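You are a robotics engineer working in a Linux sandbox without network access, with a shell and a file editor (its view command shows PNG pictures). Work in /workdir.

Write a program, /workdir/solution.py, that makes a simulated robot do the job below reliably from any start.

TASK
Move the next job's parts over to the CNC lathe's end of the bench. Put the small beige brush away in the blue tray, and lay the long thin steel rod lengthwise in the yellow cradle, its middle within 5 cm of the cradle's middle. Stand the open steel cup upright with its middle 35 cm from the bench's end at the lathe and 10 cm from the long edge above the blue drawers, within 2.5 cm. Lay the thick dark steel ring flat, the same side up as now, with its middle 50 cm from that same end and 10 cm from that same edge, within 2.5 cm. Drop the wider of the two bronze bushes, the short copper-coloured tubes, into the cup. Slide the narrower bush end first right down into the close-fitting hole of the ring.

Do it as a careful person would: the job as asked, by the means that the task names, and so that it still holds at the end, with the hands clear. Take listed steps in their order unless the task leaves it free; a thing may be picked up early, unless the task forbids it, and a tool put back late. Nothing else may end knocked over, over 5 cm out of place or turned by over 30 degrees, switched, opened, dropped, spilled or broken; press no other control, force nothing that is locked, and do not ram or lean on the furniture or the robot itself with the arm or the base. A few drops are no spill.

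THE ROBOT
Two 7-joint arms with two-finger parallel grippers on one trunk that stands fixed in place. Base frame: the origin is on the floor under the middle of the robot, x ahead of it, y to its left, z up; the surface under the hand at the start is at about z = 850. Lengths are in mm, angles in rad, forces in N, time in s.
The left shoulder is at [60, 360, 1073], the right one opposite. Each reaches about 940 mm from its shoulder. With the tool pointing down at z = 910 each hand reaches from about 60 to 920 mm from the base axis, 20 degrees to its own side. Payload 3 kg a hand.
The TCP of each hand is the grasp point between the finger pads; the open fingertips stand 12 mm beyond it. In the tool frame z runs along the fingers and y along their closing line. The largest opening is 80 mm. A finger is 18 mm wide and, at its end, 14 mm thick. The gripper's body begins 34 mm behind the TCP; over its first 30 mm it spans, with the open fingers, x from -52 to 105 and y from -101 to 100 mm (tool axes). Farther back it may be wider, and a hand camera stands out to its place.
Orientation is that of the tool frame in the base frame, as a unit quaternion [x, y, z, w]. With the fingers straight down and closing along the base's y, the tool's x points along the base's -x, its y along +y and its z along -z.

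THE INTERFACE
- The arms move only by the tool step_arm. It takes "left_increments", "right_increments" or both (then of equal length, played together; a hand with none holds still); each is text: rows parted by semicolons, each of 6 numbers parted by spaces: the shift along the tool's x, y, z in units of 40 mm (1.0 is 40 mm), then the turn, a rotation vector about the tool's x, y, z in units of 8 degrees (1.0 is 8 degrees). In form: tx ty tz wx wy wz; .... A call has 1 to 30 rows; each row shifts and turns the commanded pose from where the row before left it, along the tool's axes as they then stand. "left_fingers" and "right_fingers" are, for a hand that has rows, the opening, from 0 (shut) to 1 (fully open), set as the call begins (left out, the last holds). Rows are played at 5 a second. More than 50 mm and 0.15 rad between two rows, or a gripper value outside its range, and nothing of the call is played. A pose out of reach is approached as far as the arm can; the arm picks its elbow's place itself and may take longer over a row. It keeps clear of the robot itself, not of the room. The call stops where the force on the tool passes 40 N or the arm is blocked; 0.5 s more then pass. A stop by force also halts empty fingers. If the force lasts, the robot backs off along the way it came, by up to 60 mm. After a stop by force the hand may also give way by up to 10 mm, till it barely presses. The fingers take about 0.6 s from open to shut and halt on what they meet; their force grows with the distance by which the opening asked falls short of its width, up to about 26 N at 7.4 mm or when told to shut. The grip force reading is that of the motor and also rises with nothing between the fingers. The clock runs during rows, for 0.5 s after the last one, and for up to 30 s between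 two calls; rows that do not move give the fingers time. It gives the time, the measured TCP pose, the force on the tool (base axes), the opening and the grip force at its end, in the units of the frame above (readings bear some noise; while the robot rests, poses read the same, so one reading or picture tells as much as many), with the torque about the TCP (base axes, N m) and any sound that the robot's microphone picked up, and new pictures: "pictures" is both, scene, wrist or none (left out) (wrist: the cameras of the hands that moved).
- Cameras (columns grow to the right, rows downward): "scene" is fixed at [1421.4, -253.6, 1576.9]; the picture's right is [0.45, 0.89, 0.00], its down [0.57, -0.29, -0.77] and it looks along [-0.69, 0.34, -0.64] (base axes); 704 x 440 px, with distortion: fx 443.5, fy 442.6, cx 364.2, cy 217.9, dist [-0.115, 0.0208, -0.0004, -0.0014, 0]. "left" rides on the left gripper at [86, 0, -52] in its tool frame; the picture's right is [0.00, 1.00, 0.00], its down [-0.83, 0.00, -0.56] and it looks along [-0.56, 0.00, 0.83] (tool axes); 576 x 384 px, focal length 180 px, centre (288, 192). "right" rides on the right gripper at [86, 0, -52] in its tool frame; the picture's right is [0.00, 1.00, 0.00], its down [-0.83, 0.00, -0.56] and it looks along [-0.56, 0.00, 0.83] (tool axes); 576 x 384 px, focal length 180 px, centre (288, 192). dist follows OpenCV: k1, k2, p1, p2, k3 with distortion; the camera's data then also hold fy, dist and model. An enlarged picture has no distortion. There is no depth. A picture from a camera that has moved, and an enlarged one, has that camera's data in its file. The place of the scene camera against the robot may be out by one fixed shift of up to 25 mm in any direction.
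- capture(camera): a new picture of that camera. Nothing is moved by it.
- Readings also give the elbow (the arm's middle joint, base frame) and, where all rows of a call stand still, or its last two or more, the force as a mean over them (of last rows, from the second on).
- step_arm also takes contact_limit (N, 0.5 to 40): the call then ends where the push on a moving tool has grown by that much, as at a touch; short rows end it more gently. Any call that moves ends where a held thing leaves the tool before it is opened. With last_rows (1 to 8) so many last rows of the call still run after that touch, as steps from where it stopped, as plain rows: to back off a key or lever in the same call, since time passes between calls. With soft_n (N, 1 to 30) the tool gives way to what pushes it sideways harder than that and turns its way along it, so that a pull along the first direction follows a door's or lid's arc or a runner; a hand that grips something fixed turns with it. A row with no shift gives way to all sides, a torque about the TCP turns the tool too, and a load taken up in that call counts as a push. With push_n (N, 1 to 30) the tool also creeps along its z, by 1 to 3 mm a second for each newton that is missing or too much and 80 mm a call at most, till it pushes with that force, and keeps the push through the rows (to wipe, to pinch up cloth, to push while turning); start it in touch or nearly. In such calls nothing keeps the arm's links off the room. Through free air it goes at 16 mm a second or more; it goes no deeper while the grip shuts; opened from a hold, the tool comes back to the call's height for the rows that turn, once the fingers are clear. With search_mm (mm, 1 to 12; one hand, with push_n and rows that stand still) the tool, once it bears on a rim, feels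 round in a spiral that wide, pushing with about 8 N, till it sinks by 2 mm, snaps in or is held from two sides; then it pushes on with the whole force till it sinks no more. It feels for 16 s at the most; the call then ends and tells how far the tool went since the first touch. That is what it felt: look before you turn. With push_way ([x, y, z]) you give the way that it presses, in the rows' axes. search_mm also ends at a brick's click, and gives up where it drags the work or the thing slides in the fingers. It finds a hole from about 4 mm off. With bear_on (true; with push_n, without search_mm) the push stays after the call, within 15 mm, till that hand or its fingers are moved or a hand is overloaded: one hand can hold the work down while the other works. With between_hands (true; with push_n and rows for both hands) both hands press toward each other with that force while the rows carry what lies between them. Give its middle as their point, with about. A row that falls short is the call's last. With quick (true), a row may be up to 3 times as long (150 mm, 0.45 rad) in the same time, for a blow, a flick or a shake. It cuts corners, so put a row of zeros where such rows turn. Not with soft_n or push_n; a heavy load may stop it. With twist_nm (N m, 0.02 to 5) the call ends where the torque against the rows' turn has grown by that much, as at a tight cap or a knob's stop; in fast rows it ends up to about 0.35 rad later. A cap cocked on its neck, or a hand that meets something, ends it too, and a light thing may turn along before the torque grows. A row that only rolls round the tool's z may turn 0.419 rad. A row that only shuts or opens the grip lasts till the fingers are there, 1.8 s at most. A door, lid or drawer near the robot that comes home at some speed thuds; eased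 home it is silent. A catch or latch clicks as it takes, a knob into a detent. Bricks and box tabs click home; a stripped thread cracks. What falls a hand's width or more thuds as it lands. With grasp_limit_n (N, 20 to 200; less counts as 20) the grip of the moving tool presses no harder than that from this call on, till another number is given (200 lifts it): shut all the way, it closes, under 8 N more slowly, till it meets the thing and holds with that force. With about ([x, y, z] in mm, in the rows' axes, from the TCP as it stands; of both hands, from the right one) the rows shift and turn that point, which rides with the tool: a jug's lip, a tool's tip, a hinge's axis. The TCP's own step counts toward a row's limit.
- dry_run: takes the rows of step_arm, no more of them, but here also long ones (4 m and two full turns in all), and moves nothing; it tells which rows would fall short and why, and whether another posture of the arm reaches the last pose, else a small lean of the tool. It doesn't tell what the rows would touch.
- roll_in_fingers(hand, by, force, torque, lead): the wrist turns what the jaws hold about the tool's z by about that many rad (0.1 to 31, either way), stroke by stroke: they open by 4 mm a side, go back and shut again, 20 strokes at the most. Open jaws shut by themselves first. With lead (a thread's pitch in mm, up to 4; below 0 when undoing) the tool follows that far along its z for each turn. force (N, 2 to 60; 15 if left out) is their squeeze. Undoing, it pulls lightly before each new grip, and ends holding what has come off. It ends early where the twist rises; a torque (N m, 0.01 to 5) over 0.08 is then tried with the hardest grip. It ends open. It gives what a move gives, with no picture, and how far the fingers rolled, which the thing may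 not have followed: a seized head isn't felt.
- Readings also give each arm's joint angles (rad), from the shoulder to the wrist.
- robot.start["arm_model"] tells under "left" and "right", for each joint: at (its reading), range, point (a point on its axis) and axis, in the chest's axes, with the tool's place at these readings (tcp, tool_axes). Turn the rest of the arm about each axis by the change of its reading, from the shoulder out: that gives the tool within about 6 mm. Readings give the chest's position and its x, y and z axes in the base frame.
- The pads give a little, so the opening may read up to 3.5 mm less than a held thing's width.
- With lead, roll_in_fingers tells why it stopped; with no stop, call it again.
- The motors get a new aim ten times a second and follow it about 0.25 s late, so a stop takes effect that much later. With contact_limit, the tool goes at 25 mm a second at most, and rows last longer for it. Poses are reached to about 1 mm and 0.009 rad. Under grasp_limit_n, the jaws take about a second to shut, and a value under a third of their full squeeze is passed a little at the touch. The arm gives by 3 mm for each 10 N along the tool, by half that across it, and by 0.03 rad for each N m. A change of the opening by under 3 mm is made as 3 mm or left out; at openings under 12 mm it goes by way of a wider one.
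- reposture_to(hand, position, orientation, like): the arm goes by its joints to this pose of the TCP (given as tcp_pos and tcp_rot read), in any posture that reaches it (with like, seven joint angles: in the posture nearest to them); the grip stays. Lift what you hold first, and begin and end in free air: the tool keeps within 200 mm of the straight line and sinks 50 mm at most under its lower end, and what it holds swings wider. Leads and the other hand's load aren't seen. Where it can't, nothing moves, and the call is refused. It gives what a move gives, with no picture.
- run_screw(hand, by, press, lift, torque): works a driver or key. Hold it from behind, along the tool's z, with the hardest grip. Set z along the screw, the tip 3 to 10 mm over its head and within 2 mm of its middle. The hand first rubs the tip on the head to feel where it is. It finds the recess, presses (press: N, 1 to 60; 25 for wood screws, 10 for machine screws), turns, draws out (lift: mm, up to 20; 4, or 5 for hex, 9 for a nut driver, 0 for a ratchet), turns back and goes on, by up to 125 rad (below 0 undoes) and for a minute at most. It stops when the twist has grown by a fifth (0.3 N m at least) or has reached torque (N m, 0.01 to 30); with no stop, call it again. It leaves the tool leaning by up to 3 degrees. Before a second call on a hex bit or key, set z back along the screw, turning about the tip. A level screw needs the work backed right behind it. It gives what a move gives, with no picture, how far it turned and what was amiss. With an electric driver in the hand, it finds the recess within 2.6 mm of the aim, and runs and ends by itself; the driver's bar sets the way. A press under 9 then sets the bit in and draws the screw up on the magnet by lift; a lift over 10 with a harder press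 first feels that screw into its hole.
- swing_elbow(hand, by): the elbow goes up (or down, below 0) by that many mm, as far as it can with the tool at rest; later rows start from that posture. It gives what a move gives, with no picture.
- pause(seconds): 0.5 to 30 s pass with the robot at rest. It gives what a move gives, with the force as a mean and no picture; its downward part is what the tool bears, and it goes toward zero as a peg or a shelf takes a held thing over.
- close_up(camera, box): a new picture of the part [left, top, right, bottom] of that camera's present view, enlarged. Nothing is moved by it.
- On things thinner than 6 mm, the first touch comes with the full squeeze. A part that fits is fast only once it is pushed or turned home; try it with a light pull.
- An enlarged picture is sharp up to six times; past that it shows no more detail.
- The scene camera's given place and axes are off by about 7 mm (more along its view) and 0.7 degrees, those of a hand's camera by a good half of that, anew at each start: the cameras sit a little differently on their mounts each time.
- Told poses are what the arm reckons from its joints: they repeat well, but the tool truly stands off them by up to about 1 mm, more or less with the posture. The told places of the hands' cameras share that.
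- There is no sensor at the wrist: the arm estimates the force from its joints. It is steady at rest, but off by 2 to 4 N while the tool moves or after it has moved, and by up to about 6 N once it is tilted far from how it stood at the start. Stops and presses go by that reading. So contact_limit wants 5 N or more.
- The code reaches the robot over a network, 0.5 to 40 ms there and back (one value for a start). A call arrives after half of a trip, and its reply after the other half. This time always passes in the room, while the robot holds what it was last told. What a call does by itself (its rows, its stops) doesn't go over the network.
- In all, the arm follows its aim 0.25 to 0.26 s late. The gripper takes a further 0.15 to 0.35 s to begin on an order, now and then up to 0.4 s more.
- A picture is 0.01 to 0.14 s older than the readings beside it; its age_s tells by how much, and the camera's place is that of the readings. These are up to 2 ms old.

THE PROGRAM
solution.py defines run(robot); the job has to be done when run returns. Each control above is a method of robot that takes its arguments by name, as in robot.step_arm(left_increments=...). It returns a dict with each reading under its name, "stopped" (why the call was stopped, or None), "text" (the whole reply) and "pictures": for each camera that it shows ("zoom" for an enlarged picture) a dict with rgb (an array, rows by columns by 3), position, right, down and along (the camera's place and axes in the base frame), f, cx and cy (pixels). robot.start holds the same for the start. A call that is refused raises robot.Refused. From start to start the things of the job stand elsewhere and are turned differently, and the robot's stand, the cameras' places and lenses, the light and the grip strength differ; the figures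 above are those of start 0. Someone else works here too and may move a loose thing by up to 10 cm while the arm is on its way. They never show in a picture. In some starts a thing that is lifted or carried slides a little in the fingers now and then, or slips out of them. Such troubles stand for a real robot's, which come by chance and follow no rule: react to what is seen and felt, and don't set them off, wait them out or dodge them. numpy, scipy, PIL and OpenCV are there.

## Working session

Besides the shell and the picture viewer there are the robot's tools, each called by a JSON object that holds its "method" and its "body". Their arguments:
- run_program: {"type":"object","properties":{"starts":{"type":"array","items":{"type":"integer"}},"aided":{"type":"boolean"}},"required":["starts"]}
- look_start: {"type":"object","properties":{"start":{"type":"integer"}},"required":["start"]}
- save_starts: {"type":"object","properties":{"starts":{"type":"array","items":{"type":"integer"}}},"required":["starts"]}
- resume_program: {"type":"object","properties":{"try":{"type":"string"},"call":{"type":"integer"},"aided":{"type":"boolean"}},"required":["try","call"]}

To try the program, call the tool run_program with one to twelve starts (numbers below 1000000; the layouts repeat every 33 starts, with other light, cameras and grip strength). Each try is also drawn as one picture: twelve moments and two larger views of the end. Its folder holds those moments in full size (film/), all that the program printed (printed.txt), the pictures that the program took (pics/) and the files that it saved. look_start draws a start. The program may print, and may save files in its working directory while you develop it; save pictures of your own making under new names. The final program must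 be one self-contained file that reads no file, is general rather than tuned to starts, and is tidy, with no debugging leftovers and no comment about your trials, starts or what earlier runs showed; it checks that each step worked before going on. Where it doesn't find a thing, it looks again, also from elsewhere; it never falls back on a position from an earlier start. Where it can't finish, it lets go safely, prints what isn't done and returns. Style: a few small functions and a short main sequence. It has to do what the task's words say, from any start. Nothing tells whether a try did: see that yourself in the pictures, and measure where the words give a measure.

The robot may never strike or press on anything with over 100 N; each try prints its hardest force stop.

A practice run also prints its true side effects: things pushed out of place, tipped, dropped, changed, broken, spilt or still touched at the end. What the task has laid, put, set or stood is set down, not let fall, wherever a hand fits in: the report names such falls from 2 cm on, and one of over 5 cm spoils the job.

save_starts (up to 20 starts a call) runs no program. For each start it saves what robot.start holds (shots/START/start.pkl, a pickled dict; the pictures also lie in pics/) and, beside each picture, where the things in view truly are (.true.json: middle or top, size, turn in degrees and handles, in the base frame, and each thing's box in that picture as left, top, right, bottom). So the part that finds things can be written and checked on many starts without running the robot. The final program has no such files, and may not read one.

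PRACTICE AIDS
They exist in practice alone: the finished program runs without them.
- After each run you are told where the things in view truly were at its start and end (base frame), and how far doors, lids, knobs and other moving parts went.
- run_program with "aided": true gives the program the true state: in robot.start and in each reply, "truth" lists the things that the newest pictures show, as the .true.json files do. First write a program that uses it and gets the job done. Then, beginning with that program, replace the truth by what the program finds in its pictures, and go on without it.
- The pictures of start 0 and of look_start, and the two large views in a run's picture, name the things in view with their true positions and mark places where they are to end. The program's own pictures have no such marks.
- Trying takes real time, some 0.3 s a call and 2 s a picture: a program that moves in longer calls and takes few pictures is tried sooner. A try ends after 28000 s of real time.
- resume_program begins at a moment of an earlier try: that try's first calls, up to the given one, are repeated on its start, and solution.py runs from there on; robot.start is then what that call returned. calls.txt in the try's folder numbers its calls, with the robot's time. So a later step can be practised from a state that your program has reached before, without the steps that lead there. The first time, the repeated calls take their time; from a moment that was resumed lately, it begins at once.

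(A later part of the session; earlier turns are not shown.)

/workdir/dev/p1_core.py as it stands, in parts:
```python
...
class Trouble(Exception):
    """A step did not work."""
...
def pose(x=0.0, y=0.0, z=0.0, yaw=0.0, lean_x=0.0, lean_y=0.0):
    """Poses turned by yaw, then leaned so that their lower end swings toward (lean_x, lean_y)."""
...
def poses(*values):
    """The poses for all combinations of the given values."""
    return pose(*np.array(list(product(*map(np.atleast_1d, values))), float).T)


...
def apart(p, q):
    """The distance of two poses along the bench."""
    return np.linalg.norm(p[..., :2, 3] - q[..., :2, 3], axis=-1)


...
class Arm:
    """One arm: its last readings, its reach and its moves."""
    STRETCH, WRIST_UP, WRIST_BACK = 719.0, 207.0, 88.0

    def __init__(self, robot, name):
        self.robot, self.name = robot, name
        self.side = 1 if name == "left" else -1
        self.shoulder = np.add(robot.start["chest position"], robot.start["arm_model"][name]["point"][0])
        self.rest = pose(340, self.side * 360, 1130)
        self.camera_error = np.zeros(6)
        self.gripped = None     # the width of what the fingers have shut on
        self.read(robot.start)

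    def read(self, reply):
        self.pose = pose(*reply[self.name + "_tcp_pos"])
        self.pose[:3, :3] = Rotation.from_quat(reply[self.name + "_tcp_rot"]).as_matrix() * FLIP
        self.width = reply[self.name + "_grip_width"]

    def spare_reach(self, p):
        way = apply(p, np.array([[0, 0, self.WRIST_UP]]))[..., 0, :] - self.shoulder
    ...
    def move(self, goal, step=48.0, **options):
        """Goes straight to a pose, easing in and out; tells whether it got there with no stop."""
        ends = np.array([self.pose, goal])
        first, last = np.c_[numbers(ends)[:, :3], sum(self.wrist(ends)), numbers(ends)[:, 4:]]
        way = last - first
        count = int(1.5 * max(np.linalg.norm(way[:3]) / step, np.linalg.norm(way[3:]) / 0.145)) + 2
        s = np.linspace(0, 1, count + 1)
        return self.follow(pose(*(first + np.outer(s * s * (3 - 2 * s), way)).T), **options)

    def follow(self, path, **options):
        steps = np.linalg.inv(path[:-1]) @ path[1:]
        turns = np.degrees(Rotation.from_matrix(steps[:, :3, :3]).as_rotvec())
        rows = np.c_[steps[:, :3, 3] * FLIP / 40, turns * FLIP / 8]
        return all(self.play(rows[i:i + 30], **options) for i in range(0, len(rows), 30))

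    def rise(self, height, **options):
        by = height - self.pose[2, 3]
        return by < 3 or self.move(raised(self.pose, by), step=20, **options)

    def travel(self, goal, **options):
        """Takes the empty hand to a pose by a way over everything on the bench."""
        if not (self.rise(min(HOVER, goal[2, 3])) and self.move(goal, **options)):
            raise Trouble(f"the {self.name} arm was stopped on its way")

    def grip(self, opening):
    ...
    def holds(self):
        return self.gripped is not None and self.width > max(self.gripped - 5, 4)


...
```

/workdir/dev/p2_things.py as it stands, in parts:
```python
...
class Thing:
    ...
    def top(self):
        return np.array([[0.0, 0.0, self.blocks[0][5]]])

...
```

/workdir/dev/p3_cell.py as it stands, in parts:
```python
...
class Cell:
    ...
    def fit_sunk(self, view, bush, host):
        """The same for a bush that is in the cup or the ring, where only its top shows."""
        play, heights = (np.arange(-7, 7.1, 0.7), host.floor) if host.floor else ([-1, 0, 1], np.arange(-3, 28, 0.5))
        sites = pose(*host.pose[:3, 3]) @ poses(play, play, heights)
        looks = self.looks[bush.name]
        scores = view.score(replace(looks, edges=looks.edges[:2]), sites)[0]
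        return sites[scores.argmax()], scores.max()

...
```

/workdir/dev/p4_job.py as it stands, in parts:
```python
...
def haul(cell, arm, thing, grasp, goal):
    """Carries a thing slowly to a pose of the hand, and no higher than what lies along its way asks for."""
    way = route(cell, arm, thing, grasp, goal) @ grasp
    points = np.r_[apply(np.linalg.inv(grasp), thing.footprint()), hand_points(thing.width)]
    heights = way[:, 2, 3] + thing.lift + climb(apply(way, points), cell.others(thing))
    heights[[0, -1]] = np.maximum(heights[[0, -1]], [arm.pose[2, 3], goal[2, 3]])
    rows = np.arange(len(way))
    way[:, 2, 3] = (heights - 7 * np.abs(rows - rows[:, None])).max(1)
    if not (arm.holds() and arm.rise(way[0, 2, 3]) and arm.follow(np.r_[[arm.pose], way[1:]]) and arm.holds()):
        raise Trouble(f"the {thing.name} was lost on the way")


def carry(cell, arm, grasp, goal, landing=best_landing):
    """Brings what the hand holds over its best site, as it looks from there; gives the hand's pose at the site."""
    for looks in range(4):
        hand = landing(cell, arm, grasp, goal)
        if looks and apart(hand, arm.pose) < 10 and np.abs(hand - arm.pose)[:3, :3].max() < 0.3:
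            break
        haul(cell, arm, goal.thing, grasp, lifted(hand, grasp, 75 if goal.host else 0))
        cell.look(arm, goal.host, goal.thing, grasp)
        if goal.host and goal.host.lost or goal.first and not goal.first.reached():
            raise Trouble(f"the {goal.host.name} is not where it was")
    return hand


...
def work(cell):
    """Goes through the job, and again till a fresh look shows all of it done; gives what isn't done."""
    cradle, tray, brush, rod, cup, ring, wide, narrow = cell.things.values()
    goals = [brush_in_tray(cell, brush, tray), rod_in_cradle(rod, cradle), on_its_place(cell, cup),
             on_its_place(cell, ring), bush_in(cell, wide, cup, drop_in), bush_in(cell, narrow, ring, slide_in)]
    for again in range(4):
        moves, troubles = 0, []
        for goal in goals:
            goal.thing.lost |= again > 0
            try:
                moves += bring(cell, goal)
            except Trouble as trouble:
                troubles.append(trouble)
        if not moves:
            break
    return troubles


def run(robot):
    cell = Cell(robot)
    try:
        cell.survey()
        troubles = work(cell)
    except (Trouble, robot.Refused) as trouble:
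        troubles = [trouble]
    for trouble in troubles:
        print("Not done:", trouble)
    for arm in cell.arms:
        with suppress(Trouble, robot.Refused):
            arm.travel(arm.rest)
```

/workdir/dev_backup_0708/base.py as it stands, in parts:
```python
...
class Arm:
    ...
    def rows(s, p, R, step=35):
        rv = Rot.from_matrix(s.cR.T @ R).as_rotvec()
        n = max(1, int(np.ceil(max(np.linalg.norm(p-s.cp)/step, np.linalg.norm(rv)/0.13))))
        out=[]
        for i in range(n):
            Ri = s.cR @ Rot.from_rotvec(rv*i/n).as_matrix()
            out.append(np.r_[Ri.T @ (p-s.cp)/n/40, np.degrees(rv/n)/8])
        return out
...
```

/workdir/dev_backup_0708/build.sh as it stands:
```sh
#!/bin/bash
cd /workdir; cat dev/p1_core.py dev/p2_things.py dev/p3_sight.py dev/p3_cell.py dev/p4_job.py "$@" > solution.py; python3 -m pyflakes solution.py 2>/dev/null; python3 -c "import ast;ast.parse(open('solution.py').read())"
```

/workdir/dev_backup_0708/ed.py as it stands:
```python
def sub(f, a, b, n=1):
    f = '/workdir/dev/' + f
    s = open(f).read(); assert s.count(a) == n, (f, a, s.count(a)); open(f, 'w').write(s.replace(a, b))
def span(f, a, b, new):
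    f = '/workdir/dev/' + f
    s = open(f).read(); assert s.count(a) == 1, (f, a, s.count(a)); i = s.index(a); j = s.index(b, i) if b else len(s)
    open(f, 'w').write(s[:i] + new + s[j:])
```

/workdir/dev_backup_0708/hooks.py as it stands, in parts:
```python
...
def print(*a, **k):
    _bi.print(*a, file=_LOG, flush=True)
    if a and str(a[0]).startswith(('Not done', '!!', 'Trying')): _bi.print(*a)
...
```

```bash
cd /workdir/dev; cat p3_sight.py
```

```text
# ---------------------------------------------------------------- how things look

def marks(line, count, facing=0, radius=0.0, reverse=0.0):
    """Marks spread along an edge whose brighter side is on its left.

    A mark holds its place, the edge's way, the side from which it shows (facing: 1 from the right, -1 from the
    left, 0 from above), the radius of a round body about the line, and the credit for reversed contrast."""
    line = np.asarray(line, float)
    legs = np.diff(line, axis=0)
    run = np.r_[0, np.cumsum(np.linalg.norm(legs, axis=1))]
    at = (np.arange(count) + 0.5) * run[-1] / count
    leg = np.searchsorted(run, at) - 1
    way = legs[leg] / np.diff(run)[leg, None]
    side = facing * np.cross(way, [0, 0, 1]) if facing else np.tile([0, 0, 1], (count, 1))
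    return np.c_[line[leg] + way * (at - run[leg])[:, None], way, side, np.zeros(count) + radius, np.full(count, reverse)]


def loop(a, b, rounding, z):
    """A closed outline with rounded corners, anticlockwise."""
    corners = np.repeat([[1, 1, 0], [-1, 1, 0], [-1, -1, 0], [1, -1, 0]], 24, axis=0)
    line = circle(rounding, z, 96) + corners * [a - rounding, b - rounding, 0]
    return np.r_[line, line[:1]]


def rim(radius, z, count, hole=False, **rest):
    return marks(loop(radius, radius, radius, z)[::-1 if hole else 1], count, **rest)


def flanks(start, end, count, radius, **rest):
    """The two outlines of a round body."""
    return np.r_[marks([start, end], count, radius=radius, **rest),
                 marks([end, start], count, radius=np.flip(radius), **rest)]


def walls(top, foot, count):
    """The outline of a solid with upright walls: its top where these face away, else its foot."""
    return np.r_[marks(top, count, facing=-1), marks(top * [1, 1, 0] + [0, 0, foot], count, facing=1)]


@dataclass(eq=False)
class Looks:
    """What a thing shows in a picture."""
    colour: str
    spots: np.ndarray       # points that have this colour
    edges: list             # groups of marks, each with the layer of the picture in which it shows
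    enough: float = 0.75    # the share of the marks that has to be in view


def bush_looks(radius):
    return Looks("tan", circle(radius - 2.5, 35, 12),
                 [("warm", rim(radius - 0.25, 35, 32)), ("light", rim(radius - 5.4, 35, 32, hole=True)),
                  ("warm", np.r_[rim(radius - 1, 0, 20, facing=1), flanks([0, 0, 3], [0, 0, 30], 5, radius - 0.5)])])


def rod_looks():
    butt, shoulder, tip, taper = [-150, 0, 8], [60, 0, 8], [150, 0, 8], np.linspace(6.5, 3, 10)
    gable = np.array([[0, 8, 4.6], [0, 0, 9.2], [0, -8, 4.6]])
    return Looks("green", grid(np.linspace(-145, 55, 20), [-3, 3], 10), [
        ("light", flanks(butt, shoulder, 16, 8.6, reverse=0.7)),
        ("green", np.r_[flanks(butt, shoulder, 16, 8.6), flanks(shoulder, tip, 10, taper)]),
        ("light", flanks(shoulder, tip, 10, taper - 1.5, reverse=0.3)),
        ("light", np.r_[marks(gable + butt, 10, reverse=1), marks(gable + shoulder, 8, reverse=1)])])


def make_looks():
    half = np.array([[150, -85, 62], [150, -23, 10], [150, 23, 10], [150, 85, 62], [110, 85, 62], [109.5, 85, 10],
                     [-109.5, 85, 10], [-110, 85, 62], [-150, 85, 62]], float)
    return {
        "corner": Looks("grey", grid([30, 100, 170], [30, 100, 170], 0),
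                        [("cold", marks([[0, 600, 0], [0, 100, 0]], 40)), ("light", marks([[450, 0, 0], [10, 0, 0]], 40))]),
        "cradle": Looks("yellow", grid([-90, 90], [-60, -30, 30, 60], 10),
                        [("yellow", walls(np.r_[half, half[1:] * [-1, -1, 1]], 0, 90))]),
        "tray": Looks("blue", grid([-70, 0, 70], [-48, 48], 20), [("blue", walls(loop(85, 60, 8, 30), 0, 70))]),
        "brush": Looks("beige", grid([-32, -11, 11, 32], [-8, 8], 33), [("tan", walls(loop(47, 17.5, 13, 33), 17, 50))]),
        "rod": rod_looks(),
        "cup": Looks("grey", circle(30, 60, 12),
                     [("light", rim(25.7, 60, 36, hole=True)), ("light", rim(35, 60, 36, reverse=0.7)),
                      ("light", np.r_[rim(35, 1, 24, facing=1, reverse=1), flanks([0, 0, 3], [0, 0, 55], 6, 35, reverse=1)])]),
        "ring": Looks("grey", circle(28, 25, 12),
                      [("light", rim(16, 24.5, 36, hole=True)), ("light", rim(39.7, 1, 36, facing=1, reverse=1)),
                       ("light", np.r_[rim(39, 24, 36, facing=1, reverse=0.5), rim(40, 24.5, 36, facing=-1, reverse=1)])]),
        "wide bush": bush_looks(20),
        "narrow bush": bush_looks(16),
    }


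# ---------------------------------------------------------------- pictures

def ramp(value, low, high):
    return np.clip((value - low) / (high - low), 0, 1)


def sample(image, pixels):
    return cv2.remap(image, pixels, None, cv2.INTER_LINEAR)


def slopes(layer, noise, blur=1.0):
    """The layer's gradient, scaled so that every clear edge has a crest of about one."""
    slope = np.dstack(np.gradient(cv2.GaussianBlur(layer, (0, 0), blur))[::-1])
    return slope / (cv2.dilate(np.linalg.norm(slope, axis=2), np.ones((5, 5))) + noise)[..., None]


def mount(error):
    """The small shift and turn by which a camera sits off its told place."""
    out = pose(*error[:3])
    out[:3, :3] = Rotation.from_rotvec(error[3:]).as_matrix()
    return out


class View:
    """A picture of a hand's camera."""
    BENCH_POINTS = grid(np.arange(590, 950, 12), np.arange(-500, 650, 12), BENCH)

    def __init__(self, picture, hand, opening, error=np.zeros(6)):
        self.told = pose(*picture["position"])
        self.told[:3, :3] = np.array([picture["right"], picture["down"], picture["along"]]).T
        self.camera = self.told @ mount(error)
        self.range = min(520, 3.2 * (self.camera[2, 3] - BENCH))
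        self.f, self.centre = picture["f"], np.array([picture["cx"], picture["cy"]]) - 0.5
        rgb = cv2.GaussianBlur(picture["rgb"].astype(np.float32) / 255, (0, 0), 0.7)
        self.open = np.ones(rgb.shape[:2], np.float32)
        for side in (1, -1):
            self.hide(hand, np.r_[grid([-11, 11], side * (opening / 2 + np.array([-3, 17])), -14),
                                  grid([-11, 11], side * (opening / 2 - 3), 14),
                                  grid([-14, 14], side * (opening / 2 + np.array([6, 42])), 34)])
        self.hide(hand, grid([-23, 23], [-104, 104], [32, 50]))
        self.colours = self.sort_colours(rgb)
        self.bronze = cv2.dilate(cv2.blur(self.colours["tan"], (3, 3)), np.ones((5, 5)))
        warm = rgb[..., 0] - rgb[..., 2]
        self.slopes = {name: slopes(self.colours[name], 0.03, 1.6) for name in ("tan", "yellow", "blue", "green")}
        self.slopes.update(light=slopes(np.log(rgb.mean(2) + 0.05), 0.012), warm=slopes(warm, 0.006),
                           cold=slopes(-warm, 0.003))

    def sort_colours(self, rgb):
        """How much each pixel has of each colour. The rod is a shade greener than the bench."""
        hue, saturation, value = cv2.split(cv2.cvtColor(rgb, cv2.COLOR_RGB2HSV))
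        strong = ramp(saturation, 0.2, 0.34) * ramp(saturation * value, 0.02, 0.06)
        colours = {name: strong * ramp(hue, low - 3, low + 3) * ramp(hue, high + 3, high - 3)
                   for name, low, high in (("tan", 20, 42), ("yellow", 42, 64), ("blue", 208, 232))}
        grey = 1 - strong
        green = cv2.GaussianBlur(np.log((rgb[..., 1] + 0.04) / (rgb @ np.float32([0.4, 0, 0.6]) + 0.04)), (0, 0), 1)
        bench = self.pixels(apply(np.linalg.inv(self.camera), self.BENCH_POINTS))[None]
        bare = sample(grey * self.open, bench) > 0.9
        green -= np.median(sample(green, bench)[bare]) if bare.any() else 0
        return dict(colours, grey=grey, green=grey * ramp(green, 0, 0.025),
                    beige=colours["tan"] * ramp(saturation, 0.58, 0.48) * ramp(value, 0.25, 0.4))

    def hide(self, frame, corners):
        pixels = self.pixels(apply(np.linalg.inv(self.camera) @ frame, corners))
        cv2.fillConvexPoly(self.open, cv2.convexHull(pixels.astype(np.int32)), 0)

    def shift(self, error, point):
        """How far a point that was seen moves along its level with a better guess of the camera's error."""
        camera = self.told @ mount(error)
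        ray = camera[:3, :3] @ apply(np.linalg.inv(self.camera), point)[0]
        return (camera[:3, 3] + ray * (point[0, 2] - camera[2, 3]) / ray[2] - point[0])[:2]

    def distance(self, site):
        return np.linalg.norm(site[:3, 3] - self.camera[:3, 3])

    def pixels(self, points):
        return (points[..., :2] * (self.f / np.maximum(points[..., 2:], 10)) + self.centre).astype(np.float32)

    def on_plane(self, pixels, z):
        rays = np.c_[(pixels - self.centre) / self.f, np.ones(len(pixels))] @ self.camera[:3, :3].T
        return self.camera[:3, 3] + rays * ((z - self.camera[2, 3]) / np.minimum(rays[:, 2], -0.05))[:, None]

    def match(self, layer, group, frames, free):
        """For each pose: how well the marks lie on edges, how many are in view, and how many face the camera."""
        place = apply(frames, group[:, :3])
        way, side = (group[:, i:i + 3] @ frames[:, :3, :3].transpose(0, 2, 1) for i in (3, 6))
        normal = np.cross(way, place)
        normal /= np.linalg.norm(normal, axis=-1, keepdims=True)
        pixels = self.pixels(place - group[:, 9:10] * normal)
        slope = sample(self.slopes[layer], pixels) / np.linalg.norm(normal[..., :2], axis=-1, keepdims=True)
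        across = slope[..., 0] * normal[..., 0] + slope[..., 1] * normal[..., 1]
        along = slope[..., 0] * normal[..., 1] - slope[..., 1] * normal[..., 0]
        fit = np.maximum(np.maximum(across, -across * group[:, 10]) - along ** 2 / (np.abs(across) + 0.3), 0)
        faces = (side * place).sum(-1) < 0
        shows = faces * sample(free, pixels)
        return (fit * shows).sum(1) / (shows.sum(1) + 0.01), shows.sum(1), faces.sum(1)

    def score(self, looks, sites, every=1):
        """How well the picture shows a thing at each of these poses, and how much of it would be in view."""
        frames = (np.linalg.inv(self.camera) @ sites).astype(np.float32)
        free = self.open * (1 - self.bronze) if looks.colour == "grey" else self.open
        fit, shows, faces = np.array([self.match(layer, group[::every].astype(np.float32), frames, free)
                                      for layer, group in looks.edges]).transpose(1, 0, 2)
        fit = np.exp((shows * np.log(fit + 0.02)).sum(0) / (shows.sum(0) + 1e-6)) - 0.02
        share = shows.sum(0) / np.maximum(faces.sum(0), 1)
        spots = self.pixels(apply(frames, looks.spots.astype(np.float32)))
        free = sample(free, spots)
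        colour = (sample(self.colours[looks.colour], spots) * free).sum(1) / (free.sum(1) + 0.01)
        return fit * ramp(share / looks.enough, 0.5, 1) * ramp(colour, 0.1, 0.55), share

    def guesses(self, looks, levels, count, rng):
        """Poses on these levels that put a mark of the thing's first group on one of the picture's edges."""
        layer, group = looks.edges[0]
        slope = self.slopes[layer]
        crests = np.argwhere(np.linalg.norm(slope, axis=2) * self.open > 0.4)
        if not len(crests):
            return np.zeros((0, 4, 4))
        rows, columns = crests[rng.integers(len(crests), size=count)].T
        m, level = rng.choice(group, count), rng.choice(levels, count)
        pixels, across = np.c_[columns, rows], slope[rows, columns]
        here = self.on_plane(pixels, level + m[:, 2])
        way = self.on_plane(pixels + across[:, ::-1] * [-1, 1], level + m[:, 2]) - here
        yaw = np.arctan2(way[:, 1], way[:, 0]) - np.arctan2(m[:, 4], m[:, 3])
        return pose(*here.T, yaw) @ pose(*-(m[:, :3] + m[:, 9:10] * np.cross(m[:, 3:6], [0, 0, 1])).T)

    def settle(self, looks, sites, rng, reach=60.0, pull=0.0):
        """Shifts and turns poses till they fit, at some cost for leaving the first; gives the best and its score."""
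        extent, first = np.abs(looks.edges[0][1][:, :2]).max(), sites[0]
        for keep, size in zip((10, 8, 6, 4, 2, 1, 1, 1), np.geomspace(reach, 2, 8)):
            sites = sites[np.argsort(-self.score(looks, sites)[0])[:keep]]
            steps = rng.choice([-size, 0, size], (150, 3)) * 30 ** -rng.random((150, 3))
            steps[0] = 0
            tried = sites[:, None] @ pose(steps[:, 0], steps[:, 1], 0, steps[:, 2] / extent)
            scores = self.score(looks, tried.reshape(-1, 4, 4))[0].reshape(len(sites), -1) - pull * apart(tried, first)
            sites = tried[np.arange(len(sites)), scores.argmax(1)]
        return sites[scores.max(1).argmax()], scores.max()

    def rod_is_level(self, hand):
        """Whether the rod in a hand runs level from the fingers to under the camera."""
        tilts = np.arange(-24, 25, 3)
        frames = poses(0, range(-2, 3), (-9, -6, -3), 0, np.radians(tilts))
        frames = np.linalg.inv(self.camera) @ pose(*numbers(hand)[:4]) @ frames
        sides = grid([-15, -88], 8, 4.6), grid([-88, -15], -8, 4.6)
        right, wrong = (self.match("green", np.concatenate([marks(side[::way], 20) for side in sides]), frames, self.open)[0]
                        for way in (1, -1))
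        fit = (right - wrong).reshape(-1, len(tilts)).max(0)
        print('   rod level', fit.max().round(2), tilts[fit.argmax()])
        return fit.max() > 0.35 and abs(tilts[fit.argmax()]) < 10
```

```bash
cd /workdir/dev; cat p3_cell.py; cat hooks.py; cat ed.py; cat log.sh
```

```text
# ---------------------------------------------------------------- the cell

class Cell:
    """The two arms, and what their cameras have shown of the bench."""
    HOSTS = {"wide bush": "cup", "narrow bush": "ring"}

    def __init__(self, robot):
        self.robot, self.rng = robot, np.random.default_rng(0)
        self.arms = self.left, self.right = Arm(robot, "left"), Arm(robot, "right")
        self.things = {thing.name: thing for thing in make_things()}
        self.looks = make_looks()
        self.corner = None      # of the bench at the lathe: x runs from the long edge, y from the end
        self.tracks = []

    def others(self, thing):
        return [other for other in self.things.values() if other is not thing and other.pose is not None]

    def go(self, arm, goal, **options):
        """Takes an empty hand to a pose, with the other arm out of the way."""
        for other in self.arms:
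            if other is not arm and apart(other.pose, other.rest) > 20:
                other.travel(other.rest)
        arm.travel(goal, **options)

    def view(self, arm):
        picture = self.robot.capture(camera=arm.name)["pictures"][arm.name]
        return View(picture, arm.pose, arm.width, arm.camera_error)

    def level(self, thing, sites):
        """The height of what would bear a thing at each site."""
        level = np.full(len(sites), BENCH)
        for other in self.others(thing):
            if other.name in ("cradle", "tray"):
                local = apply(np.linalg.inv(other.pose), sites[:, :3, 3])
                level[(np.abs(local[:, :2]) < other.blocks[0][2:4]).all(1)] += other.floor
        return level

    def possible(self, thing, sites):
        """Which sites lie on the bench, at the right height, and near where the thing was."""
        corner = (500, -680) if self.corner is None else self.corner[:2, 3]
        good = (np.abs(sites[:, :2, 3] - corner - [260, 770]) < [270, 620]).all(1)
        good &= np.abs(sites[:, 2, 3] - self.level(thing, sites)) < 1
        return good if thing.lost else good & (apart(sites, thing.pose) < 170)

    def expect(self, thing, site):
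        """Notes where a thing should have come to rest."""
        x, y, _, yaw = numbers(site)[:4]
        thing.pose, thing.track = pose(x, y, self.level(thing, site[None])[0], yaw if thing.turns <= 2 else 0), []

    def fit_near(self, view, thing):
        """The pose near a thing's last one that fits the picture best, and its score."""
        looks = replace(self.looks[thing.name], enough=0.36 if thing.name == "cradle" else 0.6)
        if thing.pose is None or view.score(looks, thing.pose[None])[1][0] < 0.7 * looks.enough:
            return None, 0
        site, score = view.settle(looks, thing.pose[None], self.rng, 15, pull=0.002)
        return (site, score) if score > 0.4 and apart(site, thing.pose) < 25 else (None, 0)

    def fit_anywhere(self, view, thing):
        """The same for all poses that the thing may have come to."""
        looks = self.looks[thing.name]
        sites = view.guesses(looks, BENCH + np.array([0, 0, 4, 10]), 30000, self.rng)
        sites = sites[self.possible(thing, sites)]
        if not len(sites):
            return None, 0
        site, score = view.settle(looks, sites[np.argsort(-view.score(looks, sites, 3)[0])[:200]], self.rng)
        if thing.name == "rod":
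            site, score = view.settle(looks, site @ poses(np.arange(-120, 121, 3), 0, 0, [0, np.pi]), self.rng, 15)
        return (site, score) if self.possible(thing, site[None])[0] else (None, 0)

    def fit_sunk(self, view, bush, host):
        """The same for a bush that is in the cup or the ring, where only its top shows."""
        play, heights = (np.arange(-7, 7.1, 0.7), host.floor) if host.floor else ([-1, 0, 1], np.arange(-3, 28, 0.5))
        sites = pose(*host.pose[:3, 3]) @ poses(play, play, heights)
        looks = self.looks[bush.name]
        scores = view.score(replace(looks, edges=looks.edges[:2]), sites)[0]
        return sites[scores.argmax()], scores.max()

    def locate(self, view, thing):
        """The pose in which the picture shows a thing, with its score; that is 0 if it doesn't show."""
        found = [self.fit_near(view, thing)]
        if found[-1][1] < 0.62:
            site, score = self.fit_anywhere(view, thing)
            found += [(site, score)] if score > max(0.48, found[-1][1] + 0.05) else []
        host = self.things.get(self.HOSTS.get(thing.name))
        if host and host.pose is not None:
            site, score = self.fit_sunk(view, thing, host)
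            if score > 0.4 and (score > found[-1][1] or apart(found[-1][0], host.pose) < 40):
                found += [(site, score)]
        site, score = found[-1]
        return (site, score) if score and view.distance(site) < view.range else (None, 0)

    def look(self, arm, expected=None, held=None, grasp=None):
        """Takes a picture and notes where it shows things; an expected thing that doesn't show is lost."""
        view = self.view(arm)
        if held:
            view.hide(arm.pose @ np.linalg.inv(grasp), held.box())
        if expected:
            expected.lost = True
        seen = {}
        for thing in self.things.values():
            site, score = (None, 0) if thing is held else self.locate(view, thing)
            if score and not self.mistaken(view, thing, site, score) and not self.known_better(view, thing, site):
                self.note(arm, view, thing, site, score)
                seen[thing] = score
        self.calibrate()
        for thing in seen:
            thing.pose = pose(*view.shift(arm.camera_error, apply(thing.pose, thing.top()))) @ thing.pose
        self.scores = {thing.name: round(float(score), 2) for thing, score in seen.items()}
        return seen

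    def mistaken(self, view, thing, site, score):
        """Whether the other bush fits better in the place of this one."""
        return thing.name in self.HOSTS and apart(site, thing.pose if thing.pose is not None else pose()) > 15 and any(
            view.settle(self.looks[name], site[None], self.rng, 8)[1] > score for name in self.HOSTS if name != thing.name)

    def known_better(self, view, thing, site):
        """Whether a long thing has been seen at about this site from nearer by."""
        distance = view.distance(site)
        return (thing.turns <= 2 and not thing.lost and distance > 1.3 * thing.seen_from
                and apart(site, thing.pose) < distance / 7)

    def note(self, arm, view, thing, site, score):
        """Keeps a sighting; those of round things also serve to calibrate the cameras."""
        if thing.pose is None or apart(site, thing.pose) > 20:
            thing.track = []
        if thing.turns > 2:
            site = pose(*site[:3, 3])
        elif thing.turns == 2 and thing.pose is not None and site[:2, 0] @ thing.pose[:2, 0] < 0:
            site = site @ pose(yaw=np.pi)
        thing.pose, thing.lost, thing.seen_from = site, False, view.distance(site)
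        if thing.turns > 2 and score > 0.5 and site[2, 3] == BENCH:
            if not thing.track:
                self.tracks.append(thing.track)
            top = apply(site, thing.top())
            ray = apply(np.linalg.inv(view.camera), top)[0]
            doubt = 0.4 + 0.003 * (ray @ ray) / (view.camera[2, 3] - top[0, 2])
            thing.track.append((self.arms.index(arm), view.told, ray, top[0, 2], doubt))

    def calibrate(self):
        """Finds the cameras' errors with which all sightings of each round thing agree best."""
        tracks = [[np.array(part) for part in zip(*track)] for track in self.tracks if len(track) > 1]
        scale = np.array([2.2, 2.2, 5, 0.004, 0.004, 0.004])

        def misfits(errors):
            mounts = np.array([mount(error * scale) for error in errors.reshape(2, 6)])
            out = [errors]
            for arm, told, ray, z, doubt in tracks:
                camera = told @ mounts[arm]
                ray = np.einsum("nij,nj->ni", camera[:, :3, :3], ray)
                place = camera[:, :2, 3] + ray[:, :2] * ((z - camera[:, 2, 3]) / ray[:, 2])[:, None]
                out.append(((place - np.average(place, 0, doubt ** -2)) / doubt[:, None]).ravel())
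            return np.concatenate(out)
        errors = least_squares(misfits, np.ravel([arm.camera_error / scale for arm in self.arms]), loss="soft_l1").x
        self.left.camera_error, self.right.camera_error = errors.reshape(2, 6) * scale

    def survey(self):
        """Looks at the bench from several heights and sides, and finds its corner."""
        for arm, lookouts in ((self.left, [(630, 420, 1090, 0), (640, 150, 1000, 1.1), (630, 150, 1090, -0.3), (640, 150, 1000, -1.7)]),
                              (self.right, [(640, 0, 1000, 1.9), (630, -20, 1090, 0.3), (640, 0, 1000, -1.1)])):
            for lookout in lookouts:
                self.go(arm, pose(*lookout), opening=80)
                self.look(arm)
        for lookout in ((630, -300, 1070, 0), (640, -320, 1030, -0.5), (600, -280, 1110, -0.2)):
            self.go(self.right, pose(*lookout))
            view, looks = self.view(self.right), self.looks["corner"]
            site, score = view.settle(looks, poses(np.arange(440, 680, 3), np.arange(-760, -440, 5), BENCH), self.rng, 10)
            if score > 0.55:
                self.corner, self.scores = site, score
                return
        raise Trouble("the bench's end was not found")

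    def find(self, thing):
        """Looks for a lost thing: where it last was, then all along the bench."""
        places = [] if thing.pose is None else [(*thing.pose[:2, 3], z, turn) for z, turn in ((1010, 0), (1040, 1.4), (1000, -1.2))]
        places += [(x, y, 1050, turn) for turn in (0, 1.2) for y in (-250, 0, 200, 400, 600) for x in (620, 780)]
        for x, y, z, turn in places:
            if not thing.lost:
                return
            arm = min(self.arms, key=lambda arm: np.hypot(*(arm.shoulder[:2] - [x, y])))
            way = np.array([x, max(y, self.corner[1, 3] + 280)]) - arm.shoulder[:2]
            self.go(arm, pose(*(arm.shoulder[:2] + way * min(1, 700 / np.hypot(*way))), z,
                              np.arctan2(way[1], way[0]) - arm.side * turn), opening=80)
            self.look(arm)
        if thing.lost:
            raise Trouble(f"the {thing.name} was not found")

# ---- development harness
import pickle as _pk, time as _tm, builtins as _bi
_NAMES = {"yellow cradle": "cradle", "bush tray": "tray", "small hand brush": "brush", "long drift": "rod", "steel housing": "cup",
          "ring gauge": "ring", "large bronze bush": "wide bush", "small bronze bush": "narrow bush", "bench front strip": "strip"}
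_LOG = open('log.txt', 'w')
np.set_printoptions(suppress=True, linewidth=200)
def print(*a, **k):
    _bi.print(*a, file=_LOG, flush=True)
    if a and str(a[0]).startswith(('Not done', '!!', 'Trying')): _bi.print(*a)
class _Spy:
    def __init__(s, robot):
        s.r = robot; s.start = robot.start; s.Refused = robot.Refused; s.n = 0; s.meta = []; s.truth = {}; s.last = robot.start
        s.note(robot.start)
    def note(s, r):
        for t in r.get('truth', []):
            if t['name'] in _NAMES: s.truth[_NAMES[t['name']]] = {k: t[k] for k in t if k not in ('name', 'box')}
    def __getattr__(s, name):
        f = getattr(s.r, name)
        def g(**k):
            r = f(**k); s.n += 1; s.note(r)
            if 'left_tcp_pos' in r: s.last = r
            for c, p in r.get('pictures', {}).items():
                s.meta.append(dict(n=s.n, cam=k.get('camera', c), kind=c, truth=dict(s.truth), seen=[_NAMES.get(t['name']) for t in r.get('truth', [])],
                                   read={a: b for a, b in s.last.items() if a.endswith(('_pos', '_rot', '_width'))}))
            if r.get('stopped'):
                a = 'left' if 'left_increments' in k else 'right'
                print('      [%d] stop' % s.n, r[a + '_tcp_pos'], r[a + '_ft_force'], r[a + '_grip_width'], r['stopped'][:110])
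            if name == 'step_arm':
                extra = [l for l in r['text'].split('\n') if 'sound' in l or 'heard' in l or 'thud' in l]
                if extra: print('      [%d]' % s.n, extra)
            return r
        return g
def _true(n):
    t = SPY.truth.get(n)
    if t:
        p = t.get('centre') or t['top']
        return pose(p[0], p[1], t.get('foot_top_z', [850])[0], np.radians(t['yaw'])), t.get('tilt', 0), p
    return None, 0, None
_look = Cell.look
def _look2(self, arm, expected=None, held=None, grasp=None):
    seen = _look(self, arm, expected, held, grasp)
    out = []
    for th in self.things.values():
        T, tilt, c = _true(th.name)
        tag = th.name[:4]
        if th is held:
            if T is not None: out.append('HELD %s tilt %s w %.1f' % ((np.linalg.inv(arm.pose) @ np.r_[c, 1] - np.linalg.inv(grasp) @ np.r_[th.top()[0] / 2, 1])[:3].round(1), tilt, arm.width))
        elif T is None:
            if th is expected: out.append('%s %s %s' % (tag.upper(), self.scores.get(th.name), numbers(th.pose)[:4].round(1)))
        elif th.pose is not None:
            e = numbers(np.linalg.inv(T) @ th.pose); bad = np.linalg.norm(e[:3]) > 12 or (th.turns < 3 and abs(wrap(e[3] * th.turns)) > .2)
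            if th is expected or bad: out.append('%s %s %s%s' % (tag.upper() if th is expected else tag, self.scores.get(th.name), e[:3 if th.turns > 2 else 4].round(1), ' tilt %s' % tilt if tilt else ''))
    print('    [%d] look %s' % (SPY.n, arm.name[0]), ' | '.join(out))
    return seen
Cell.look = _look2
_survey = Cell.survey
def _survey2(self):
    _survey(self); p = SPY.truth.get('strip', {}).get('top')
    print('corner', numbers(self.corner)[[0, 1, 3]].round(3), self.scores, p and (p[0] - 123, p[1] - 700))
Cell.survey = _survey2
_run = run
def run(robot):
    global SPY
    SPY = spy = _Spy(robot)
    t0 = _tm.time(); c0 = _tm.process_time()
    try:
        _run(spy)
    finally:
        if 'truth' in robot.start:
            spy.capture(camera='scene')
            print('END', {k: (v.get('centre') or v['top'], v['yaw'], v.get('tilt')) for k, v in spy.truth.items()})
        print('real', round(_tm.time() - t0), 'cpu', round(_tm.process_time() - c0))
        _pk.dump(spy.meta, open('meta.pkl', 'wb'))
def sub(f, a, b, n=1):
    f = '/workdir/dev/' + f
    s = open(f).read(); assert s.count(a) == n, (f, a, s.count(a)); open(f, 'w').write(s.replace(a, b))
def span(f, a, b, new):
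    f = '/workdir/dev/' + f
    s = open(f).read(); assert s.count(a) == 1, (f, a, s.count(a)); i = s.index(a); j = s.index(b, i) if b else len(s)
    open(f, 'w').write(s[:i] + new + s[j:])
#!/bin/bash
sed -e 's/stopped in row [0-9]* (\(.\)[a-z]* hand): /\1 /; s/the force on the tool changed by as much.*/touch/; s/; the commanded.*//' "$@" | cut -c1-${W:-200}
```

```bash
cd /workdir/dev; cat > /tmp/e.py <<'EOF'
import sys; sys.path.insert(0,'/workdir/dev')
from ed import *
sub('p1_core.py', '''    STRETCH, WRIST_UP, WRIST_BACK = 719.0, 207.0, 88.0
''', '''    STRETCH, WRIST_UP, WRIST_BACK = 719.0, 207.0, 88.0
    ELBOW_UP = [0, -0.9, 0, 2.6, 0, 1.4, 0]
''')
sub('p1_core.py', '''        self.width = reply[self.name + "_grip_width"]
''', '''        self.width = reply[self.name + "_grip_width"]
        self.twisted = np.abs(reply[self.name + "_joint angles"])[[0, 2, 4]].max() > 1.2
''')
sub('p1_core.py', '''        """Goes straight to a pose, easing in and out; tells whether it got there with no stop."""
''', '''        """Goes straight to a pose, easing in and out."""
''')
sub('p1_core.py', '''    def follow(self, path, **options):
''', '''    def follow(self, path, **options):
        """Goes through the poses; tells whether it got to the last one with no stop."""
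''')
sub('p1_core.py', '''        return all(self.play(rows[i:i + 30], **options) for i in range(0, len(rows), 30))
''', '''        played = all(self.play(rows[i:i + 30], **options) for i in range(0, len(rows), 30))
        return played and np.linalg.norm(self.pose[:3, 3] - path[-1, :3, 3]) < 12
''')
sub('p1_core.py', '''            raise Trouble(f"the {self.name} arm was stopped on its way")
''', '''            raise Trouble(f"the {self.name} arm does not get where it is sent")

    def park(self):
        """Takes the empty hand back from the bench, and the arm into its plain posture."""
        with suppress(Trouble):
            self.travel(self.rest)
        with suppress(self.robot.Refused):
            self.read(self.robot.reposture_to(hand=self.name, position=self.rest[:3, 3].tolist(),
                                              orientation=[0, 1, 0, 0], like=self.ELBOW_UP))
''')
sub('p3_cell.py', '''            if other is not arm and apart(other.pose, other.rest) > 20:
                other.travel(other.rest)
        arm.travel(goal, **options)
''', '''            if other.twisted or other is not arm and apart(other.pose, other.rest) > 20:
                other.park()
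        arm.travel(goal, **options)
''')
span('p3_cell.py', '    def fit_sunk(', '        looks = self.looks[bush.name]', '''    def fit_hosted(self, view, bush, host):
        """The same for a bush that is in the cup, or in or on the ring, where its top shows best."""
        play, face = np.arange(-7, 7.1, 0.7), np.arange(-36, 36.1, 1.2)
        local = poses(play, play, host.floor) if host.floor else poses([-1, 0, 1], [-1, 0, 1], np.arange(-3, 28, 0.5))
        if not host.floor and not bush.settled:
            local = np.r_[local, poses(face, face, host.top()[0, 2])]
        sites = pose(*host.pose[:3, 3]) @ local
''')
sub('p3_cell.py', 'self.fit_sunk(', 'self.fit_hosted(')
sub('p4_job.py', '''    if not (arm.holds() and arm.rise(way[0, 2, 3]) and arm.follow(np.r_[[arm.pose], way[1:]]) and arm.holds()):
        raise Trouble(f"the {thing.name} was lost on the way")
''', '''    arrived = arm.holds() and arm.rise(way[0, 2, 3]) and arm.follow(np.r_[[arm.pose], way[1:]])
    if not arm.holds():
        raise Trouble(f"the {thing.name} was lost on the way")
    if not arrived:
        raise Trouble(f"the arm does not get there with the {thing.name}")
''')
sub('p4_job.py', '''        if looks and apart(hand, arm.pose) < 10 and np.abs(hand - arm.pose)[:3, :3].max() < 0.3:
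            break
''', '''        if looks and apart(hand, arm.pose) < 10 and np.abs(hand - arm.pose)[:3, :3].max() < 0.3:
            return hand
''')
sub('p4_job.py', '''            raise Trouble(f"the {goal.host.name} is not where it was")
    return hand
''', '''            raise Trouble(f"the {goal.host.name} is not where it was")
    raise Trouble(f"the place for the {goal.thing.name} keeps changing")
''')
sub('p4_job.py', 'for looks in range(4):', 'for looks in range(6):')
sub('p4_job.py', '''    for arm in cell.arms:
        with suppress(Trouble, robot.Refused):
            arm.travel(arm.rest)''', '''    for arm in cell.arms:
        arm.park()''')
sub('p4_job.py', '''        if not moves:
            break
    return troubles''', '''        if not moves and (again > 1 or not troubles):
            break
    return troubles''')
sub('hooks.py', '''            if name == 'step_arm':
''', '''            for a in ('left', 'right'):
                j = r.get(a + '_joint angles')
                if j is not None and (a + '_increments' in k or k.get('hand') == a) and np.abs(j)[[0, 2, 4]].max() > 1.0:
                    print('      [%d] joints' % s.n, a, np.round(j, 2), np.round(r[a + '_tcp_pos']))
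            if 'out of reach' in r.get('text', ''):
                print('      [%d] short' % s.n, [l[:150] for l in r['text'].split('\\n') if 'out of reach' in l])
            if name == 'step_arm':
''')
EOF
python3 /tmp/e.py; ./build.sh dev/hooks.py; cd /workdir; ls runs | tail -12; grep -n "narrow bush" runs/019_start74/log.txt; W=150 dev/log.sh runs/019_start74/log.txt | tail -22
```

```text
018_start84
018_start85
019_start100
019_start73
019_start74
019_start75
019_start76
019_start78
019_start80
019_start99
020_start75
021_start75
53:narrow bush left direct [654.18 232.14 880.    -0.26  -0.    -0.  ] [ 0.  0. 30.  0. -0. -0.]
68:END {'brush': ([930.0, 295.0, 871.0], 169.0, 0), 'tray': ([938.0, 281.0, 854.0], 145.0, None), 'rod': ([790.0, -193.0, 868.0], 90.0, 0), 'cup': ([619.0, -250.0, 880.0], -180.0, 0), 'strip': ([645.0, 100.0, 850.0], -90.0, None), 'ring': ([616.0, -103.0, 862.0], -108.0, 0), 'wide bush': ([619.0, -250.0, 875.0], -176.0, 0), 'narrow bush': ([617.0, -103.0, 867.0], 144.0, 0), 'cradle': ([790.0, -200.0, 881.0], -90.0, 0)}
wide bush left direct [681.13 331.35 880.36   0.     0.28  -0.  ] [-0.96  0.   30.36  0.    0.28 -0.  ]
    [116] look l WIDE 0.84 [-0.3 -1.5  0. ]
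    [118] look l WIDE 0.83 [-0.1 -1.3  0. ]
    [126] look l CUP 0.59 [ 0.6 -2.1  0. ] | HELD [ 1.1 -0.8 -1.3] tilt 0 w 39.4
    [131] look l WIDE 0.59 [-0.1 -2.9  0. ]
narrow bush left direct [654.18 232.14 880.    -0.26  -0.    -0.  ] [ 0.  0. 30.  0. -0. -0.]
    [133] look l NARR 0.83 [ 0.7 -1.1  0. ]
    [135] look l NARR 0.83 [ 0.7 -1.1  0. ]
    [142] look l RING 0.72 [-1.1 -0.7  0. ] | HELD [ 0.2 -0.9 -0. ] tilt 0 w 31.3
      [144] stop [606.1, -112.0, 908.4] [1.4, -0.5, 1.7] 31.3 l touch
      [145] stop [605.6, -112.9, 908.5] [1.3, -0.3, 2.5] 31.3 l touch
   slide face -0.3 depth 15.6 side -1
   press -0.4
    [154] look l NARR 0.83 [ 1.8 -1.5 -0.5]
    [157] look l 
    [160] look r 
    [162] look r 
    [164] look r 
    [166] look r 
    [168] look r 
END {'brush': ([930.0, 295.0, 871.0], 169.0, 0), 'tray': ([938.0, 281.0, 854.0], 145.0, None), 'rod': ([790.0, -193.0, 868.0], 90.0, 0), 'cup': ([619.
real 733 cpu 65
```

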